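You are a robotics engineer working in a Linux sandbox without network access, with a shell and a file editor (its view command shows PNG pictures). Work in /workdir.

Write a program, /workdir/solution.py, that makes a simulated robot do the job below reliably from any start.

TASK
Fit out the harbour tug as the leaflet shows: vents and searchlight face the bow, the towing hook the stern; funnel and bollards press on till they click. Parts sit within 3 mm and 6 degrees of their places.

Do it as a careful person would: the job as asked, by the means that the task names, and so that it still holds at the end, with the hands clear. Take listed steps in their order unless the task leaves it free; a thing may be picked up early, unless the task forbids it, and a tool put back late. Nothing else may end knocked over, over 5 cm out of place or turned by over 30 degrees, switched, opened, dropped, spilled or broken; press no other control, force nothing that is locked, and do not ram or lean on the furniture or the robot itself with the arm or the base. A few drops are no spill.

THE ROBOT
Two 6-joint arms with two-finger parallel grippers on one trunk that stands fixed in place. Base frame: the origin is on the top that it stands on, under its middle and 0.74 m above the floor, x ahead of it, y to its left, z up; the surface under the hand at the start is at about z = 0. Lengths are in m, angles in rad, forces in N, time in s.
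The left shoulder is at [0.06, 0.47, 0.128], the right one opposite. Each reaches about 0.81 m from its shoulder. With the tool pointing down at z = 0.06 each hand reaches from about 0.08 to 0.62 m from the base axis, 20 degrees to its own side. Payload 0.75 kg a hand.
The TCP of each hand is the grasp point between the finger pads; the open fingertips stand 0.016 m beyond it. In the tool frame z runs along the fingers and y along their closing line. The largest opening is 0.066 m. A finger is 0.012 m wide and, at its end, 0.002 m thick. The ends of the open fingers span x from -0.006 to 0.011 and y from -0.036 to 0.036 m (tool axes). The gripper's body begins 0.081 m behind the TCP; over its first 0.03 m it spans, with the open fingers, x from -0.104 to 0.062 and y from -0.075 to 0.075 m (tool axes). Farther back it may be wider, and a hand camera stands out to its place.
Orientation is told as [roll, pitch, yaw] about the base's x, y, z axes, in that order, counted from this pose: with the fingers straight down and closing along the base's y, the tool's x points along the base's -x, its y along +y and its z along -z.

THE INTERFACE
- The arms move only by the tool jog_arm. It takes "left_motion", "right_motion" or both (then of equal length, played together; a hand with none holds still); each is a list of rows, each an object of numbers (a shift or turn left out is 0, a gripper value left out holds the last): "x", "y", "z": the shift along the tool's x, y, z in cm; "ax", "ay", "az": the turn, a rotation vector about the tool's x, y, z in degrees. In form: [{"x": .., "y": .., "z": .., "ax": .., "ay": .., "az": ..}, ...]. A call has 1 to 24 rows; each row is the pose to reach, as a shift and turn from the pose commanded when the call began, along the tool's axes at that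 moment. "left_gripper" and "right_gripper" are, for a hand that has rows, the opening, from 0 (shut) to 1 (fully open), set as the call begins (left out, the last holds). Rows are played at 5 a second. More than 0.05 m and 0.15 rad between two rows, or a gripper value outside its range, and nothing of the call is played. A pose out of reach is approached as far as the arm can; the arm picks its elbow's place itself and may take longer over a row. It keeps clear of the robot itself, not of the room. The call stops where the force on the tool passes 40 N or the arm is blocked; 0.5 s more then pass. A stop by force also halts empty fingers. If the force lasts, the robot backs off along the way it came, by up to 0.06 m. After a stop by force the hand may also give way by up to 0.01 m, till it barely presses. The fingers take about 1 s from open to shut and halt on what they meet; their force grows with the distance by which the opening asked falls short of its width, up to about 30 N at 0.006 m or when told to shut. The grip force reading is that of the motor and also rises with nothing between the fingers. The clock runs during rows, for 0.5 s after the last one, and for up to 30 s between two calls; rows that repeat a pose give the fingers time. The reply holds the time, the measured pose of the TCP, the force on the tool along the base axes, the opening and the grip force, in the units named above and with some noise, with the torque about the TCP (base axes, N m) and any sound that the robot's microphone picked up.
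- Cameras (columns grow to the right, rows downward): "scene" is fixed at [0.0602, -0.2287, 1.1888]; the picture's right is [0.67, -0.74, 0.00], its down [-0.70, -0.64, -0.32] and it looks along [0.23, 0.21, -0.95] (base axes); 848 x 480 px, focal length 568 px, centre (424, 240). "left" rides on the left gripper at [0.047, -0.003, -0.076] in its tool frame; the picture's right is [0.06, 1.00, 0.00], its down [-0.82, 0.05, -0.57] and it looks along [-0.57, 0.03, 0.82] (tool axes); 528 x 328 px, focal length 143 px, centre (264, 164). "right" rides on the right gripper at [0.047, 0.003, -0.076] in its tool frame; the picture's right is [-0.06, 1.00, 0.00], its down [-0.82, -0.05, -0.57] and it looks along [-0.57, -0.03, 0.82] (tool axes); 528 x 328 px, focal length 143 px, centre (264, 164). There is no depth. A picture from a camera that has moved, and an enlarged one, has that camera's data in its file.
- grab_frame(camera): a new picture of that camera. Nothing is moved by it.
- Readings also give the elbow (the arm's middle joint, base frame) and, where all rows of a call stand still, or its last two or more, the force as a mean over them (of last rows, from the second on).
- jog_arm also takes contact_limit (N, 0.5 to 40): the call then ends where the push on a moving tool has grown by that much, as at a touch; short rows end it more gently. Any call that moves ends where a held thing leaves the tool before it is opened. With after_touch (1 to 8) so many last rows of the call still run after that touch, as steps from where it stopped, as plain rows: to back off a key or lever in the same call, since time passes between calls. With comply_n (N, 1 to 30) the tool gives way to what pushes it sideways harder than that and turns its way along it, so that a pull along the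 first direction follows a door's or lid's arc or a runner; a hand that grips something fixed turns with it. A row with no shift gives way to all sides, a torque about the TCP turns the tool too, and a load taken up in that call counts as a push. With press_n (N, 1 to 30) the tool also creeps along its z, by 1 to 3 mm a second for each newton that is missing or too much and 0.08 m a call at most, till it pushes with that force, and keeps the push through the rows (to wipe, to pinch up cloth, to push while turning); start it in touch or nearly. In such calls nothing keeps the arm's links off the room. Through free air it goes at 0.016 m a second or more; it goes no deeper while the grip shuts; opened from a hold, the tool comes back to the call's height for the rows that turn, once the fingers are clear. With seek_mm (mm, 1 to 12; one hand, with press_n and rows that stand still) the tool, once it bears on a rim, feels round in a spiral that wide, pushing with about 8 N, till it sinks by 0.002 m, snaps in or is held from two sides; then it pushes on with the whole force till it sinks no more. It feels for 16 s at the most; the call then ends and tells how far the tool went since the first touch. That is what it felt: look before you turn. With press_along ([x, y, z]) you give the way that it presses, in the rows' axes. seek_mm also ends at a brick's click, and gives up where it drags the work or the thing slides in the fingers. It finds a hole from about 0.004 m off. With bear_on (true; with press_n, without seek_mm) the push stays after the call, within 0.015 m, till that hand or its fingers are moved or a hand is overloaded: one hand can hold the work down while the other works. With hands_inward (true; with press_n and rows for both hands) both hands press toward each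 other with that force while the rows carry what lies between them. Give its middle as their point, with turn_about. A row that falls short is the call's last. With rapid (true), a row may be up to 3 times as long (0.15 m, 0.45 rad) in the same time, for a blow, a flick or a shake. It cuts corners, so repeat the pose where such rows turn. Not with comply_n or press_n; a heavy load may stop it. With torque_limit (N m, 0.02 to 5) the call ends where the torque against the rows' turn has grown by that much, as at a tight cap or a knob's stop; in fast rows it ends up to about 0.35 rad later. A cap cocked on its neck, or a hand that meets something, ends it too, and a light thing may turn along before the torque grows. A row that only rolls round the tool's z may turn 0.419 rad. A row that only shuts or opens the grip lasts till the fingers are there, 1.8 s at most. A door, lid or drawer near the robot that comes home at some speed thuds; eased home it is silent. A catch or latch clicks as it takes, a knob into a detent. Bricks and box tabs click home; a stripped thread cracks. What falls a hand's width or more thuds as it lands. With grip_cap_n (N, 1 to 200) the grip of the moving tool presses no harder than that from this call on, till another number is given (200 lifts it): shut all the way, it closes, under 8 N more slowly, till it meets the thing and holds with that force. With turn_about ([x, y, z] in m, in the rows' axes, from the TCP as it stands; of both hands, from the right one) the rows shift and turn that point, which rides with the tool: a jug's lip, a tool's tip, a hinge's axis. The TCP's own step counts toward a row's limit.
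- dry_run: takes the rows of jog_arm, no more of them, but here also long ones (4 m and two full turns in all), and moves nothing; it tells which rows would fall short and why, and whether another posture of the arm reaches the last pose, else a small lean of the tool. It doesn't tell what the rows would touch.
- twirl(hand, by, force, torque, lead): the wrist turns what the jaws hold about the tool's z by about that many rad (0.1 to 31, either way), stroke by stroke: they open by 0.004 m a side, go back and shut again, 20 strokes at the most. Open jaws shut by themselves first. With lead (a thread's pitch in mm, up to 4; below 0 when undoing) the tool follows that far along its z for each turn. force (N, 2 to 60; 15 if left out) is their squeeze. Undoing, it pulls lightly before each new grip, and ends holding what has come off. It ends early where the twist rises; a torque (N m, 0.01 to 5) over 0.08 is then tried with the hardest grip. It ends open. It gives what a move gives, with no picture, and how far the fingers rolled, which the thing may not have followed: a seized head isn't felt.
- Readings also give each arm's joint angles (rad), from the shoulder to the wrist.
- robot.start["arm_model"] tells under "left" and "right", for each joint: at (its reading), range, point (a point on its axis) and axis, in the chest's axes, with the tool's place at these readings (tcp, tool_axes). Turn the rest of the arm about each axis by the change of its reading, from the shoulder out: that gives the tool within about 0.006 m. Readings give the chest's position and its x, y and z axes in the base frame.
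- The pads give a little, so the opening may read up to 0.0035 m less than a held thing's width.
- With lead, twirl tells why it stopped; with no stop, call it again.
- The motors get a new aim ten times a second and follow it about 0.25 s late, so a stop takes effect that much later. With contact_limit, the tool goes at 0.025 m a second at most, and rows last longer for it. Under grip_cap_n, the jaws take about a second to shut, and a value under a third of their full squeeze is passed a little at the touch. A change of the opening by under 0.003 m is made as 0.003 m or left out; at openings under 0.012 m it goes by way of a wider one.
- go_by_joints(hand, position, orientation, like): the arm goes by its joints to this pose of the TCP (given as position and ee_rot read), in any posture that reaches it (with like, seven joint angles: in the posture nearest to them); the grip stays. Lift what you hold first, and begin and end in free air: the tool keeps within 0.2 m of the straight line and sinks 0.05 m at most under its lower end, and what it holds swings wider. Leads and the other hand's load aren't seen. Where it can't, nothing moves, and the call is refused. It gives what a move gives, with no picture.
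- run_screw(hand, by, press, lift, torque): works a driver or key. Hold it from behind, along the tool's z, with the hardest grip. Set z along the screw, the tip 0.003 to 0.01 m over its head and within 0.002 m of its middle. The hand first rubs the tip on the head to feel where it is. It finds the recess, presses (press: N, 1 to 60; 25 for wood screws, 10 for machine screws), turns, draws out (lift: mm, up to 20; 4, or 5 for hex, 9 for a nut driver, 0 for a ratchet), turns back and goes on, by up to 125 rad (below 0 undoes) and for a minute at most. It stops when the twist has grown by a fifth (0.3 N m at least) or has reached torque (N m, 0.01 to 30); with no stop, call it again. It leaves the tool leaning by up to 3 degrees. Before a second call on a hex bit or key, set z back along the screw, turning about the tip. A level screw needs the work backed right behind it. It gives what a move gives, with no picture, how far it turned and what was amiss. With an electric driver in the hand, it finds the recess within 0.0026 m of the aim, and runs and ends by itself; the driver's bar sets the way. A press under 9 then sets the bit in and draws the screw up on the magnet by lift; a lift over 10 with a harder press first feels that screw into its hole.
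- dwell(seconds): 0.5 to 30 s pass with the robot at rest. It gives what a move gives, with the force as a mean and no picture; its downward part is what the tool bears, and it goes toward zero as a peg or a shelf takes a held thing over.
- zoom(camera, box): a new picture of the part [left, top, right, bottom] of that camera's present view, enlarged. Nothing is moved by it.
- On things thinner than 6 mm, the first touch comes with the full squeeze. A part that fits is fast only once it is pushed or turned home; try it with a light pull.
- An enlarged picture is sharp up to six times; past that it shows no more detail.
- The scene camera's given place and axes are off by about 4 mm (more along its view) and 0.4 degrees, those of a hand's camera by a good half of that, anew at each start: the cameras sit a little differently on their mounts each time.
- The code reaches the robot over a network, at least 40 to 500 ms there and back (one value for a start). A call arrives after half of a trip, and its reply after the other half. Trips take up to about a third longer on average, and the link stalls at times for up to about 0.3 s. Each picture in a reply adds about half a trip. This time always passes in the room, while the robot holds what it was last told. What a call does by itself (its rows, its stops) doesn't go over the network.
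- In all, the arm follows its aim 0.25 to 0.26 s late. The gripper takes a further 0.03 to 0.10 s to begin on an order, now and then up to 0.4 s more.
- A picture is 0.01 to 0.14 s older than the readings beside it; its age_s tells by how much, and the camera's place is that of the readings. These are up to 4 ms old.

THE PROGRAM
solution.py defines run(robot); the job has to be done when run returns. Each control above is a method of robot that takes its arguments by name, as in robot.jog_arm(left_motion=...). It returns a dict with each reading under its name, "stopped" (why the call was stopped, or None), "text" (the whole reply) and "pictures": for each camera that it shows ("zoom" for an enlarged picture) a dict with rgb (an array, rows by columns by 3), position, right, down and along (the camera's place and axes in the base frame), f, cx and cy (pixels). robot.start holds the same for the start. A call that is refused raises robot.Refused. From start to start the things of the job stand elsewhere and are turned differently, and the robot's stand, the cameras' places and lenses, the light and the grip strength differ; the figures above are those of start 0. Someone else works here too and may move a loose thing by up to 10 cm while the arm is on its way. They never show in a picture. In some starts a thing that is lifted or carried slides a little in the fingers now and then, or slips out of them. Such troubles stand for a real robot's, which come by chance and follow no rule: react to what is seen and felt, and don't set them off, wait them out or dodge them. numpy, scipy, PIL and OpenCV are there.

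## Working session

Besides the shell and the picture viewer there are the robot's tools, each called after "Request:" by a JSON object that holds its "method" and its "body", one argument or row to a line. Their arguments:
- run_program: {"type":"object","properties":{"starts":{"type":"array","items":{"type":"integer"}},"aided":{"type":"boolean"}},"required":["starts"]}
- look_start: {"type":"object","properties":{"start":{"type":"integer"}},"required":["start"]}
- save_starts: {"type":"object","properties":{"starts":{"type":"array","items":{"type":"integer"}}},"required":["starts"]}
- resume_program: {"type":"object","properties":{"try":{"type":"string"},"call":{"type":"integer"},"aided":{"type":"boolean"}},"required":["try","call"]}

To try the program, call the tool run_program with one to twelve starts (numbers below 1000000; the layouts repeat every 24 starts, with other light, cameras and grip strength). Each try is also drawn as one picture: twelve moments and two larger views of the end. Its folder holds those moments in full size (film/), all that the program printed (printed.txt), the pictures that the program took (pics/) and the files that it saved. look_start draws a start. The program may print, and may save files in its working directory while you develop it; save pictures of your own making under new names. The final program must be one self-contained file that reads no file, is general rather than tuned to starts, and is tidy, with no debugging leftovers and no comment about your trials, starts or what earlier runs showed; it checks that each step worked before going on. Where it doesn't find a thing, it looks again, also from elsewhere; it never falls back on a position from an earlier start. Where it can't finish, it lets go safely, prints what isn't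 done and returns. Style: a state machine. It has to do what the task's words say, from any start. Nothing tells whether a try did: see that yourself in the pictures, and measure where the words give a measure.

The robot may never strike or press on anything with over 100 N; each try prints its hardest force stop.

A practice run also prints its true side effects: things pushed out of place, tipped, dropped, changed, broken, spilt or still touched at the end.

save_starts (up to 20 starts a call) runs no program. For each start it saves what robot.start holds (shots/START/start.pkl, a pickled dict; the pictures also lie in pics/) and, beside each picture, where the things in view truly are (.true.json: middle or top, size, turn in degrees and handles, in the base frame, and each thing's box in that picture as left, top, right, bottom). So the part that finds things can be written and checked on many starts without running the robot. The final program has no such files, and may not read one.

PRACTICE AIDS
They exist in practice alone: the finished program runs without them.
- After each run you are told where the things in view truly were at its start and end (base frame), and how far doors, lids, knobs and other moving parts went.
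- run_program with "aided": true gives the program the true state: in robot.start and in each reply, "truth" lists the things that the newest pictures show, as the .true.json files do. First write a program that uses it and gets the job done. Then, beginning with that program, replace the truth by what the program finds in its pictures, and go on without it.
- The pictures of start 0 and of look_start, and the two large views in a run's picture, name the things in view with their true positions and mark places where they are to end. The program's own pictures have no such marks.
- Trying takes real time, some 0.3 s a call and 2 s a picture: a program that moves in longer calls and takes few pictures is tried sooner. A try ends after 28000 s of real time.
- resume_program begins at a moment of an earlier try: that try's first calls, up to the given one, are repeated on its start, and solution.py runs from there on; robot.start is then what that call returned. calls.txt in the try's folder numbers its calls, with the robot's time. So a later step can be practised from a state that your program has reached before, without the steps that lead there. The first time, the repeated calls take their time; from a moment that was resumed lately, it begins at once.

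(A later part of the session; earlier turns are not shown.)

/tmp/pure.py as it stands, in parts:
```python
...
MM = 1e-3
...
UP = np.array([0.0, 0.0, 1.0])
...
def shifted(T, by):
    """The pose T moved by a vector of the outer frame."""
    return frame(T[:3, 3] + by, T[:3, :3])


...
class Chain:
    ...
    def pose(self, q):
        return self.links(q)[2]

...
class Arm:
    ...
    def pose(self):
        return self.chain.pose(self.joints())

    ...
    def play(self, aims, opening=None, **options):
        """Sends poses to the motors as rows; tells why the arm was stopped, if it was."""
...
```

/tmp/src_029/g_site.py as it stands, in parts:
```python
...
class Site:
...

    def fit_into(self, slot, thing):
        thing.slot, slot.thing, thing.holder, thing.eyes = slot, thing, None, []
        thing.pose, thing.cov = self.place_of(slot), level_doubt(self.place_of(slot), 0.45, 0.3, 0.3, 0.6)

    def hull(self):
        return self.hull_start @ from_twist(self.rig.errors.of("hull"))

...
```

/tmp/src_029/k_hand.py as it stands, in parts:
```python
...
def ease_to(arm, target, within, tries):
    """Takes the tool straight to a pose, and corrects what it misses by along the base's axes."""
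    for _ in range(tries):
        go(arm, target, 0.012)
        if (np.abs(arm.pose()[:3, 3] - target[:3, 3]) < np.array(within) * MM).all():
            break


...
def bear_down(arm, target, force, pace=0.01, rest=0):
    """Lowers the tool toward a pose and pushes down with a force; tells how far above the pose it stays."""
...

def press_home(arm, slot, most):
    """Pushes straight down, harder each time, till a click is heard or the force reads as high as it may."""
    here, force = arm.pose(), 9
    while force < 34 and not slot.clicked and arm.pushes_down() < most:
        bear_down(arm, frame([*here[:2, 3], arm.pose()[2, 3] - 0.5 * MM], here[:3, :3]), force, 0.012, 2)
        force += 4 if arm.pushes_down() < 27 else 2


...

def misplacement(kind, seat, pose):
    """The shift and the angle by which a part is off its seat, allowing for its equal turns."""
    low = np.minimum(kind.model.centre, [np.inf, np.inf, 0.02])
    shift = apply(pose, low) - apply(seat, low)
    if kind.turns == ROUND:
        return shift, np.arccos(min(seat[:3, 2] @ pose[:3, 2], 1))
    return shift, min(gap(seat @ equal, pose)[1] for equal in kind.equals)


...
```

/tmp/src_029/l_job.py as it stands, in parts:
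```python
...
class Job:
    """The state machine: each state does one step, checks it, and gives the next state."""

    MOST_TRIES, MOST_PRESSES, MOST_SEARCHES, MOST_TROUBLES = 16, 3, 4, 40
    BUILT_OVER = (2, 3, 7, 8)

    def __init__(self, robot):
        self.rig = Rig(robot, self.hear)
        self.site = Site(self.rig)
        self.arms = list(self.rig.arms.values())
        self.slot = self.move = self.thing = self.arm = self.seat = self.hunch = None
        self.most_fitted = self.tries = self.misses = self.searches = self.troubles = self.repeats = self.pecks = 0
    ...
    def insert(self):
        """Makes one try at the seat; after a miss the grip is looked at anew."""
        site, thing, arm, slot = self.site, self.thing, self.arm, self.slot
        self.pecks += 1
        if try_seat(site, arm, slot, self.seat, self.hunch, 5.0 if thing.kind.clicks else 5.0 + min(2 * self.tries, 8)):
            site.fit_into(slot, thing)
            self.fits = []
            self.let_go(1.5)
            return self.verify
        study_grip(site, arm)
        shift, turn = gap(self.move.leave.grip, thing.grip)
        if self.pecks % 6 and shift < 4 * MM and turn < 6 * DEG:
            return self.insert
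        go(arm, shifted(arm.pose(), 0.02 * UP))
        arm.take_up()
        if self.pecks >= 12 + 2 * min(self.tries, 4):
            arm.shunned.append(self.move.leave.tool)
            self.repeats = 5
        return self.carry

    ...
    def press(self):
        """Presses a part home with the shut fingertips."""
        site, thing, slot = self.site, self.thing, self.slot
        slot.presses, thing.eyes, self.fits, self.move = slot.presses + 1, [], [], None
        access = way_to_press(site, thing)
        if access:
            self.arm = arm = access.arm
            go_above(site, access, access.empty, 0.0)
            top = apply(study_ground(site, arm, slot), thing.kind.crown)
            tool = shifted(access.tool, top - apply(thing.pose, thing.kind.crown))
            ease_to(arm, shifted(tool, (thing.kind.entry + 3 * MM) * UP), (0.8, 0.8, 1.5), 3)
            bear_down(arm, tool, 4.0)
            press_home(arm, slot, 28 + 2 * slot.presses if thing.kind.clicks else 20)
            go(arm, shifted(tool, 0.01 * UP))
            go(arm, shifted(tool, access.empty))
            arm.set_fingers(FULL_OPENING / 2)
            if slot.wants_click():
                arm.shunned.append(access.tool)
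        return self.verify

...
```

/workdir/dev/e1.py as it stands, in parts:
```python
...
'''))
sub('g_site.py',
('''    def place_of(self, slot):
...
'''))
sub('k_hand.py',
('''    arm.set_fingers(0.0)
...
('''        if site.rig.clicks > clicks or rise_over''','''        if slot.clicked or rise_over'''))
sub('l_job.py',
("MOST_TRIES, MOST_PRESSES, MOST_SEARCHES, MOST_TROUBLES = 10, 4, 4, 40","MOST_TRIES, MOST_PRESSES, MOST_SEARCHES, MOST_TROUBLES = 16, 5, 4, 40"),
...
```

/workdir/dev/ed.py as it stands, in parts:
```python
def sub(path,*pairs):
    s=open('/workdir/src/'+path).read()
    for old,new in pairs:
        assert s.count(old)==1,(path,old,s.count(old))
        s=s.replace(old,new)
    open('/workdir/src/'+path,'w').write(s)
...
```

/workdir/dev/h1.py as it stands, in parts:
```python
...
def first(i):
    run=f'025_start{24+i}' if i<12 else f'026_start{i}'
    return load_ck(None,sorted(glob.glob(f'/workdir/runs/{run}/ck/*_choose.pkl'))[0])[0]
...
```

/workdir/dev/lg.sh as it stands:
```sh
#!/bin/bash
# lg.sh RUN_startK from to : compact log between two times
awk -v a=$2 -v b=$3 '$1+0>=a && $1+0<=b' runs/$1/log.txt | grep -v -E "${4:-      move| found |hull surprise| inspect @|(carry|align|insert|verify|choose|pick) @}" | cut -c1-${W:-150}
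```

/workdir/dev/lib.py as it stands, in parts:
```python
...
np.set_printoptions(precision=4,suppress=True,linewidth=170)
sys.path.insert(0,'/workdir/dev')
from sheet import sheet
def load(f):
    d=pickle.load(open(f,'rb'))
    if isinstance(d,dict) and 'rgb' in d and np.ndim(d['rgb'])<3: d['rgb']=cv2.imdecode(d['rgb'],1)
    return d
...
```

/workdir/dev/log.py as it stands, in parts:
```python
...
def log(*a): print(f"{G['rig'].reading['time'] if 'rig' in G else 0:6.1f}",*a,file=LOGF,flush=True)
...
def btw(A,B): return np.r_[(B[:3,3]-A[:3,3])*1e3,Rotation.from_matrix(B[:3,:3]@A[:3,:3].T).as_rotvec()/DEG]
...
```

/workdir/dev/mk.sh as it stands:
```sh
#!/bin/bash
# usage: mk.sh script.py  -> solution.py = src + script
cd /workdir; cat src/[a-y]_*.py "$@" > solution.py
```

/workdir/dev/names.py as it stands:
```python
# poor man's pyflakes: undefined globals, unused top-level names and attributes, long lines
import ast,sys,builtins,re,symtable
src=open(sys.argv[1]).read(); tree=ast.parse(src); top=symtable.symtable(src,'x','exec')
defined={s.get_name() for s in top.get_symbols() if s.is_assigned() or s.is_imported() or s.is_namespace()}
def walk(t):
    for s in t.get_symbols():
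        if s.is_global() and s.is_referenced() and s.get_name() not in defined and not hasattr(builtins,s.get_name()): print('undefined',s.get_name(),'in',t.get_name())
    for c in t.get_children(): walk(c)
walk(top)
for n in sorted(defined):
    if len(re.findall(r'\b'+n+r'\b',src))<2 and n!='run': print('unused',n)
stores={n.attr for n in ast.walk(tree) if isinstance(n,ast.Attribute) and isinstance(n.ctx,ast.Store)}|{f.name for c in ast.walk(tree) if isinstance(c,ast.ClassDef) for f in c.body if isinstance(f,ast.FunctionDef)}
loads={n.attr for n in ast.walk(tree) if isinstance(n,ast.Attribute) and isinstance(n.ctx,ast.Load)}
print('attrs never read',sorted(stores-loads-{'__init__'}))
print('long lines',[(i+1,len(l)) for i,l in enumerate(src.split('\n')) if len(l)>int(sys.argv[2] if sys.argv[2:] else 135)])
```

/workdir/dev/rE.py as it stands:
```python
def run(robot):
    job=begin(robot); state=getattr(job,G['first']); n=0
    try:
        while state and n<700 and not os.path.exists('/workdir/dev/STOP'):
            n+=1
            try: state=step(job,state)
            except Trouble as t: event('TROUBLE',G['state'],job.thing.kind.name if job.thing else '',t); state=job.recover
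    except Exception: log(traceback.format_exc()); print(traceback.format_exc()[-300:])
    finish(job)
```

```bash
cd /workdir && cat src/e_arm.py | sed -n 95,244p
```

```text
                  (5, 0.9, T[..., :3, 3] - 0.11 * T[..., :3, 2] - 0.01 * T[..., :3, 0]))
        return sum((np.arange(6) <= last) * (np.cross(centre[..., None, :] - places, -9.81 * mass * UP) * axes).sum(-1)
                   for last, mass, centre in masses)


class Arm:
    """Moves one arm along true joint angles, allowing for its offsets, its sag and its friction."""

    def __init__(self, rig, side):
        self.rig, self.side = rig, side
        start = rig.robot.start
        self.motors, self.chain = (Chain(start["arm_model"][side], start["chest position"]) for _ in range(2))
        self.mount = inverse(self.told_pose()) @ camera_pose(start["pictures"][side])
        self.aim = self.told_pose()
        doubt = np.tile([1.0, 0.6, 1.0, 0.3], (6, 1))
        doubt[3:, 1] = 3.0
        self.habits = np.r_[USUAL_LEAD.ravel(), np.zeros(3)]
        self.habits_cov = np.diag(np.r_[1e-3 * doubt.ravel(), [STRAY] * 3] ** 2)
        self.load, self.shunned = None, []
        self.adrift = self.aim_guessed = True

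    def told_pose(self):
        reading = self.rig.reading
        axes = Rotation.from_euler("xyz", reading[self.side + "_ee_rot"]).as_matrix() @ DOWNWARD
        return frame(reading[self.side + "_position"], axes)

    def told_joints(self):
        return self.motors.solve(self.told_pose())[0]

    def joints(self):
        q = self.told_joints()
        return q + self.rig.errors.of_joints(self, q)

    def pose(self):
        return self.chain.pose(self.joints())

    def lens(self):
        """The camera's pose in the tool frame."""
        return self.mount @ from_twist(self.rig.errors.of_mount(self))

    def opening(self):
        return self.rig.reading[self.side + "_grip_width"]

    def pushes_down(self):
        return self.rig.reading[self.side + "_force"][2]

    def lead_terms(self, q, sense):
        weight = self.chain.weight(q)
        return np.stack([np.ones_like(weight), weight, sense, sense * np.abs(weight)], -1)

    def forget_stray(self, kept):
        scale = np.r_[np.ones(24), [kept] * 3]
        self.habits = scale * self.habits
        self.habits_cov = np.outer(scale, scale) * self.habits_cov + np.diag(1 - scale ** 2) * STRAY ** 2

    def learn_habits(self, sense, stuck):
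        """Learns how the joints trail their aims, from those that turned or stuck as a move through free air ended."""
        q = self.told_joints()
        terms, lead = self.lead_terms(q, sense), self.motors.solve(self.aim)[0] - q
        yields = np.linalg.inv(self.motors.jacobian(q))[:, :3]
        for j in np.nonzero(sense)[0]:
            row = np.r_[np.outer(np.eye(6)[j], terms[j]).ravel(), -yields[j]]
            pull = self.habits_cov @ row
            doubt, miss = row @ pull + 0.0025 ** 2, lead[j] - row @ self.habits
            if miss ** 2 < 14 * doubt and (not stuck[j] or miss * sense[j] > 0):
                self.habits = self.habits + pull * miss / doubt
                self.habits_cov = self.habits_cov - np.outer(pull, pull) / doubt

    def take_up(self):
        """Gives the arm a known aim, a little above where it stands, if the robot finds a way there."""
        self.adrift, here = False, self.told_pose()
        for aim in (shifted(here, 0.02 * UP), here):
            try:
                self.rig.call("go_by_joints", hand=self.side, position=aim[:3, 3].tolist(),
                              orientation=Rotation.from_matrix(aim[:3, :3] @ DOWNWARD).as_euler("xyz").tolist(),
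                              like=self.rig.reading[self.side + "_joint angles"])
            except Trouble:
                continue
            self.aim, self.aim_guessed = aim, False
            return

    def play(self, aims, opening=None, **options):
        """Sends poses to the motors as rows; tells why the arm was stopped, if it was."""
        if opening is not None:
            options[self.side + "_gripper"] = float(np.clip(opening / FULL_OPENING, 0, 1))
        while len(aims):
            rows, last = [], self.aim
            for aim in aims[:24]:
                twist = to_twist(inverse(self.aim) @ aim)
                if rows and np.linalg.norm(twist[3:]) > 2.6:
                    break
                rows.append(dict(zip(("x", "y", "z", "ax", "ay", "az"), np.r_[twist[:3] * 100, twist[3:] / DEG].tolist())))
                last = aim
            reading = self.rig.call("jog_arm", **{self.side + "_motion": rows}, **options)
            self.aim, aims = last, aims[len(rows):]
            if reading["stopped"] or "out of reach" in reading["text"]:
                for arm in self.rig.arms.values():
                    arm.aim, arm.adrift, arm.aim_guessed = arm.told_pose(), True, True
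                return reading["stopped"] or "the arm fell short"
        return None

    def follow(self, path, pace=0.04, push=None, opening=None, rest=0, **options):
        """Goes along true joint angles at pace m a row; push is a force to bear on something with at the end."""
        if self.adrift:
            raise Trouble("the arm was stopped")
        here, path = self.told_joints(), np.atleast_2d(path)
        path = np.r_[[here], path - self.rig.errors.of_joints(self, path)]
        sense = np.clip(np.diff(path, axis=0) / 0.0015, -1, 1)
        for k in range(1, len(sense)):
            sense[k] = np.where(np.abs(sense[k]) < 1, np.clip(sense[k - 1] + 2 * sense[k], -1, 1), sense[k])
        self.forget_stray(STRAY_KEPT ** (1 + len(sense) / 6))
        aims = path[1:] + (self.lead_terms(path[1:], sense) * self.habits[:24].reshape(6, 4)).sum(-1)
        if push is not None:
            aims[-1] += self.chain.jacobian(path[-1])[:3].T @ push / JOINT_STIFFNESS
        aims = np.r_[[self.motors.solve(shifted(self.aim, self.habits[24:]))[0]], aims]
        fine = np.concatenate([np.linspace(a, b, int(np.abs(b - a).max() / 0.02) + 2)[1:] for a, b in zip(aims, aims[1:])])
        fine = np.r_[aims[:1], fine]
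        poses = self.motors.pose(fine)
        turn = Rotation.from_matrix(np.swapaxes(poses[:-1, :3, :3], 1, 2) @ poses[1:, :3, :3]).magnitude()
        shift = np.linalg.norm(np.diff(poses[:, :3, 3], axis=0), axis=1)
        length = np.r_[0, np.cumsum(np.maximum(shift / pace, turn / min(0.14, 8 * pace)) + 1e-9)]
        marks = np.linspace(0, length[-1], int(np.ceil(length[-1])) + 1)[1:]
        rows = self.motors.pose(np.array([np.interp(marks, length, joint) for joint in fine.T]).T)
        rows[:, :3, 3] -= self.habits[24:]
        stopped = self.play(list(rows) + [rows[-1]] * rest, opening, **options)
        if not self.adrift and push is None and not options:
            turned, least = (self.told_joints() - here, 0.0015) if len(path) < 6 else (path[-1] - path[-4], 0.015)
            stuck = (np.abs(turned) <= least) & (np.abs(path[-1] - here) > 0.002) & (len(path) < 6)
            self.learn_habits(np.where(stuck, np.sign(path[-1] - here), np.sign(turned) * (np.abs(turned) > least)), stuck)
        return stopped

    def straight(self, start, end):
        """Joint angles along a straight line between two tool poses, or None where it leaves the reach."""
        shift, turn = gap(start, end)
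        shares = np.linspace(0, 1, int(max(shift / 0.012, turn / 0.08)) + 2)[1:]
        path, slack = self.chain.solve(np.array([blend(start, end, share) for share in shares]))
        jumps = np.abs(np.diff(np.r_[[self.chain.solve(start)[0]], path], axis=0)).max()
        return path if slack.min() > -0.03 and jumps < 0.6 else None

    def slide(self, target, pace=0.02, **options):
        """Takes the tool straight to a pose."""
        path = self.straight(self.pose(), target)
        if path is None:
            raise Trouble("the way leaves the arm's reach")
        return self.follow(path, pace, **options)

    def set_fingers(self, opening, force=200):
        for _ in range(3):
            if not self.play([self.aim] * (3 + int(abs(opening - self.opening()) / 0.012)), opening, grip_cap_n=force):
                break
```

```bash
cd /workdir && X="      move.*[^]]$| found |hull surprise| inspect @|(carry|align|insert|choose|pick) @|ground|bear [0-9][0-9]|bear 9"; W=130 dev/lg.sh 029_start61 432 530 "$X"; echo; W=130 dev/lg.sh 029_start62 640 660 "$X"
```

```text
 432.5    #157 grip sup0.71 n136 tint0.61 sh0.96 s38 [ 0.9  0.1  0.1 -0.3  0.3 -0.3] w 13.4
 437.6       move [ 0.3  0.  -1.9  0.1 -0.1 -0.1] push 2 [0.5, -0.5, 8.0]
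 437.6    bear 2.5 left -1.9 at [ 0.3  0.   0.5  0.1 -0.1 -0.1]
 438.8       move [ 0.   0.   0.5  0.1  0.  -0. ] push 5 [-0.6, -0.2, 9.1]
 438.8    bear 5.0 left 0.5 at [ 0.3  0.1  0.5  0.2 -0.1 -0.1]
 438.8    #159 grip sup0.73 n110 tint0.57 sh0.97 s30 [ 0.1  0.  -0.3 -0.1 -0.6  0. ] w 13.4
 438.8    TRY bollard True 1 [ 0.1 -0.   0.8  0.1  0.5 -0.2] rise 0.9 lean 38
 440.0       move [ 0.3 -0.1  0.   0.  -0.   0. ] push 2 [2.3, -4.1, 1.0]
 442.9 verify @357
 442.9    #161 seated True bollard sup0.67 n176 tint0.29 sh1.00 s23 [ 0.2  0.3  0.7 -0.1  0.1 -0.4] v []
 442.9 press @359
 456.6       move [ 1.9  0.6  2.  -0.1 -0.5 -0.1] push 4 [1.9, -1.4, 16.2]
 456.6    bear 4.0 left 2.0
 458.7       move [-0.2  0.2  0.3  0.1 -0.1 -0.1] push 9 [3.9, -4.8, 20.6]
 461.0       move [ 0.1 -0.   0.6 -0.  -0.1  0. ] push 13 [-9.2, 10.4, 24.0]
 463.6       move [-0.1  0.9  0.4  0.3 -0.   0. ] push 17 [-4.9, 4.3, 29.9]
 466.5       move [-0.2  1.1  0.3  0.2 -0.1  0. ] push 19 [-2.3, 2.9, 35.3]
 466.5 EVENT    click False bollard F 35
 471.3 verify @373
 471.3    #164 seated True bollard sup0.84 n103 tint0.04 sh1.00 s8 [ 0.1 -0.2  0.1  0.   0.  -0.3] v []
 471.3 press @375
 484.0       move [-1.  -1.5  1.2 -0.4  0.  -0.2] push 4 [0.3, 0.3, 14.0]
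 484.0    bear 4.0 left 1.2
 485.9       move [-0.   0.2  0.5  0.1 -0.2 -0. ] push 9 [0.9, -1.6, 17.2]
 488.1       move [-0.1  0.4  0.5  0.1  0.1  0. ] push 13 [0.5, -0.6, 27.3]
 490.8       move [-0.4  1.   0.4  0.2 -0.1  0.1] push 15 [2.6, -4.2, 28.9]
 493.4       move [ 0.  -0.2  0.5  0.1 -0.   0.1] push 17 [-12.7, 15.2, 27.3]
 496.5       move [-0.9  1.3  0.3  0.3 -0.1  0.1] push 19 [6.5, -8.0, 32.4]
 496.5 EVENT    click False bollard F 32
 501.1 verify @389
 501.1    #167 seated True bollard sup0.91 n158 tint0.03 sh1.00 s22 [-0.1 -0.3  0.2 -0.   0.2 -0.6] v []
 501.1 press @391
 512.7    HEAR True press
 512.7    TEXT heard: snap
 512.7       move [ 0.  -0.1  0.6 -0.3 -0.2  0.1] push 4 [5.9, -8.3, 16.2]
 512.7    bear 4.0 left 0.6
 512.7    click True bollard F 16
 517.3 verify @400
 517.3    #170 seated True bollard sup0.66 n172 tint0.07 sh1.00 s9 [-0.1  0.   0.1 -0.1  0.  -0.3] v []
 517.3 plan_move @402
 517.3 approach @402 bollard right w12 [8d o14 c0.1 sk0|8d o14 c0.2] stage [ 236. -160.    8.]
 529.8    #171 confirm bollard sup0.84 n155 tint0.85 sh1.00 s99 [-0.1  0.7 -1.2 -0.  -0.  -0.1]

 640.7    #163 grip sup0.75 n178 tint0.64 sh0.95 s54 [ 1.4  0.1 -0.9  0.2  0.1  0.1] w 13.4
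 645.8       move [ 0.6  0.3 -1.5  0.3 -0.2 -0.4] push 2 [-0.8, -0.1, 8.1]
 645.8    bear 2.5 left -1.5 at [ 0.7  0.4  0.9  0.3 -0.2 -0.4]
 646.9    HEAR True insert
 646.9    TEXT heard: snap
 646.9       move [ 0.4  0.4  0.4  0.3  0.2 -0.5] push 5 [5.4, 0.3, 17.4]
 646.9    bear 5.0 left 0.4 at [ 1.1  1.   0.5  0.6  0.1 -0.9]
 646.9    #165 grip sup0.78 n148 tint0.62 sh0.93 s47 [-0.1 -0.1 -0.3  0.3 -0.2  0.4] w 13.4
 646.9    TRY bollard True 1 [ 1.1  0.7  0.7  0.2  0.4 -1. ] rise 0.7 lean 45
 648.1 EVENT    HEAR False insert
 648.1    TEXT heard: pop
 648.1       move [ 1.1  1.   0.1  0.3 -0.2  0.1] push 2 [12.9, 7.6, 0.7]
 652.7    HEAR True insert
 652.7    TEXT heard: snap
 652.7 verify @452
 652.7    #167 seated True bollard sup0.84 n156 tint0.54 sh1.00 s51 [ 0.1  0.2 -0.1  0.1 -0.1 -0.6] v []
 652.7 plan_move @454
 652.7 approach @454 bollard left w12 [23d o15 c2.8 side sk0|22d o15 c1.0] stage [382. 179.   7.]
```

```bash
cd /workdir && cat > dev/u1.py <<'EOF'
import glob,re,collections
import numpy as np
C=collections.Counter(); rows=[]
for f in sorted(glob.glob('runs/02[6-9]_*/log.txt')+glob.glob('runs/03*/log.txt')):
    seq=[]; st=None; first=None; side=None; kind=None
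    for l in open(f):
        if re.search(r' approach @',l):
            if seq: C[kind,''.join(seq)]+=1
            if len(seq)>1: print(f[5:-8],l[:6],kind,seq)
            seq=[]; kind='funnel' if 'funnel' in l else 'bollard'
        if ' press @' in l: st='p'; first=None; last=None
        if st=='p' and 'move' in l and 'push 4' in l: first=np.array(re.search(r'move \[(.*?)\]',l).group(1).split(),float)
        m=re.search(r'click (True|False) (\w+) F (-?\d+)',l)
        if m and st=='p':
            seq.append(m.group(1)[0]); rows.append((m.group(2),m.group(1)=='True',np.hypot(*first[:2]),first[2],int(m.group(3)))); st=None
print(C)
R=np.array([r[1:] for r in rows if r[0]=='bollard'],float)
for a,b in ((0,.5),(.5,1),(1,1.5),(1.5,9)):
    s=(R[:,1]>=a)&(R[:,1]<b); print(a,b,s.sum(),R[s,0].mean().round(2),np.median(R[s&(R[:,0]>0),3]))
print(np.percentile(R[R[:,0]>0,3],[5,25,50,75,90,100]))
EOF
python3 dev/u1.py
```

```text
026_start16  735.1 bollard ['F', 'T']
026_start17  503.8 bollard ['F', 'T']
029_start61  517.3 bollard ['F', 'F', 'T']
Counter({('bollard', 'T'): 175, ('funnel', 'T'): 35, ('bollard', 'F'): 10, ('bollard', 'FT'): 2, ('bollard', 'FFT'): 1})
0 0.5 34 1.0 22.0
0.5 1 80 1.0 20.0
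1 1.5 38 1.0 22.0
1.5 9 35 0.77 23.0
[14. 18. 21. 25. 27. 32.]
```

```bash
cd /workdir && cat > /tmp/e.py <<'EOF'
import sys; sys.path.insert(0,'/workdir/dev')
from ed import *
sub('g_site.py',
("""    def fit_into(self, slot, thing):
""","""    def home_of(self, slot):
        \"\"\"Where a slot would be if no joint under it had any play.\"\"\"
        return (self.home_of(slot.bearer) if slot.bearer else self.hull()) @ slot.place

    def fit_into(self, slot, thing):
"""))
sub('k_hand.py',
("""def misplacement(kind, seat, pose):
""","""def take_up_play(arm, home):
    \"\"\"Eases a seated part toward its place on the hull, so that the play of stacked joints doesn't add up.\"\"\"
    off = (home - arm.pose() @ arm.load.grip)[:3, 3] * [1, 1, 0]
    if np.linalg.norm(off) > 1.2 * MM:
        tool = shifted(arm.pose(), np.clip(off, -2 * MM, 2 * MM))
        ease_to(arm, shifted(tool, 1.5 * MM * UP), (0.6, 0.6, 1.2), 3)
        bear_down(arm, tool, 3.0)


def misplacement(kind, seat, pose):
"""),
("""def press_home(arm, slot, most):
""","""def touch_top(arm, slot, tool):
    \"\"\"Sets the shut fingertips on a part, again if they land so far off its middle that they would cock it.\"\"\"
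    for _ in range(3):
        ease_to(arm, shifted(tool, (slot.kind.entry + 3 * MM) * UP), (0.8, 0.8, 1.5), 3)
        bear_down(arm, tool, 4.0)
        if slot.clicked or np.linalg.norm((arm.pose() - tool)[:2, 3]) < 1.5 * MM:
            break


def press_home(arm, slot, most):
"""))
sub('l_job.py',
("MOST_TROUBLES = 16, 3, 4, 40","MOST_TROUBLES = 16, 6, 4, 40"),
("""            site.fit_into(slot, thing)
            self.fits = []
""","""            if slot.bearer and not thing.kind.clicks:
                self.seat = site.home_of(slot)
                take_up_play(arm, self.seat)
            site.fit_into(slot, thing)
            self.fits = []
"""),
("""            ease_to(arm, shifted(tool, (thing.kind.entry + 3 * MM) * UP), (0.8, 0.8, 1.5), 3)
            bear_down(arm, tool, 4.0)
            press_home(arm, slot, 28 + 2 * slot.presses if thing.kind.clicks else 20)
""","""            touch_top(arm, slot, tool)
            press_home(arm, slot, 28 + slot.presses if thing.kind.clicks else 20)
"""))
EOF
python3 /tmp/e.py; grep -h "click False" -A4 runs/02[6-9]_*/log.txt | grep -E "click False|HEAR" | cut -c1-60 | paste -sd' ' | sed 's/EVENT/\n/g' | cut -c1-110; W=150 dev/lg.sh 029_start41 296 325 " found |hull surprise| inspect @|(carry|align|insert|verify|choose) @"; O=1 C=4 W=400 python3 dev/show.py 029_start41 $(grep -E "^ *(29[6-9]|30[0-9]|31[0-9])\..*#[0-9]+" runs/029_start41/log.txt | grep -oE "#[0-9]+" | tr -d '#' | uniq | head -4)
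```

```text
 713.6 
    click False bollard F 30  480.5 
    click False bollard F 31 1146.9 
    click False searchlight F 24 1259.2 
    click False searchlight F 27  541.9 
    click False bollard F 31  543.2    HEAR True press 1002.2 
    click False searchlight F 23  993.8 
    click False searchlight F 20  654.1 
    click False bollard F 33 2901.0 
    click False searchlight F 27 2983.0 
    click False searchlight F 32 3063.1 
    click False searchlight F 27 3094.4 
    click False searchlight F 28  575.0 
    click False bollard F 38  576.4    HEAR True press  466.5 
    click False bollard F 35  496.5 
    click False bollard F 32  609.6 
    click False bollard F 32  611.1    HEAR True press
 296.4       move [-0.3  0.4 -0.4  0.2  0.1  0.1]  
 297.6       move [-1.5  0.6 -0.3  0.   0.1  0. ]  
 297.6    ground [-0.2 -0.3 -0.1 -0.   0.  -0. ]
 297.6    #101 seated True engine casing sup0.69 n369 tint0.88 sh1.00 s388 [-0.2 -0.4 -0.  -0.   0.1 -0.3] v [-852. -237. -873.]
 297.6 plan_move @236
 297.6 approach @236 deckhouse right w58 [0d o8 c0.0 sk0|0d o8 c0.0] seat [ 472. -351.   25.]
 306.8    #102 confirm deckhouse sup0.90 n374 tint0.89 sh1.00 s646 [-8.1 -1.6  0.2 -0.1 -0.   0.2]
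 306.8 pick @240
 307.9       move [-0.5 -0.8 -1.2  0.1 -0.2 -0.1]  
 309.1       move [ 1.1  0.4  1.6  0.1 -0.1 -0.3]  
 310.1       move [ 6.9 -2.4 10.5 -0.1 -1.6  0.3]  
 310.1 EVENT    grasp False deckhouse w 66.0 of 58.0
 312.4       move [ 1.6  0.5 -3.2 -0.1  0.4  0. ]  
 312.4 look_about @245
 312.4 EVENT look_about deckhouse
 312.4 search_deck @250
 312.4 plan_move @250
 312.4 approach @250 deckhouse right w58 [0d o8 c0.0 sk0|0d o8 c0.0] seat [ 404. -368.   24.]
 318.3    #108 confirm deckhouse sup0.89 n391 tint0.87 sh1.00 s635 [-0.3  0.1  0.5 -0.1  0.   0. ]
 318.3 pick @252
 319.4       move [-1.2 -2.1 -0.  -0.   0.2 -0.1]  
 320.5       move [-0.4  0.4 -1.4  0.1 -0.1 -0.3]  
 321.3       move [ 0.   0.4  0.8 -0.   0.2 -0.2]  
```

View /workdir/t1.png

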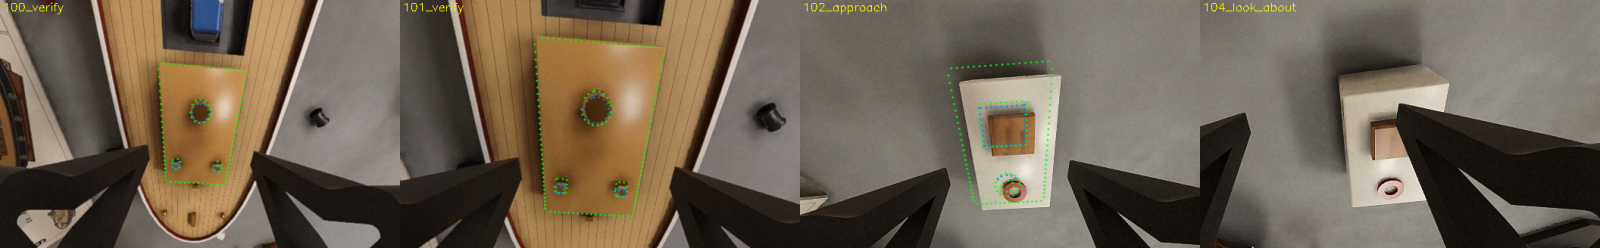

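```bash
cd /workdir && cat src/[a-y]_*.py > /tmp/pure.py && python3 dev/names.py /tmp/pure.py; cat >> dev/log.py <<'EOF'
_tp=take_up_play
def take_up_play(arm,home):
    a=btw(home,arm.pose()@arm.load.grip); _tp(arm,home); log('   PLAY',arm.load.kind.name,a[:3],btw(home,arm.pose()@arm.load.grip)[:3])
EOF
dev/mk.sh dev/log.py dev/rE.py; rm -rf /tmp/src_030; cp -r src /tmp/src_030; python3 -c "print([s%24 for s in (1002,1003,1004,1006,1007,1010,1011,1012,1014,1017,1018,1019)])"
```

```text
attrs never read []
long lines []
[18, 19, 20, 22, 23, 2, 3, 4, 6, 9, 10, 11]
```

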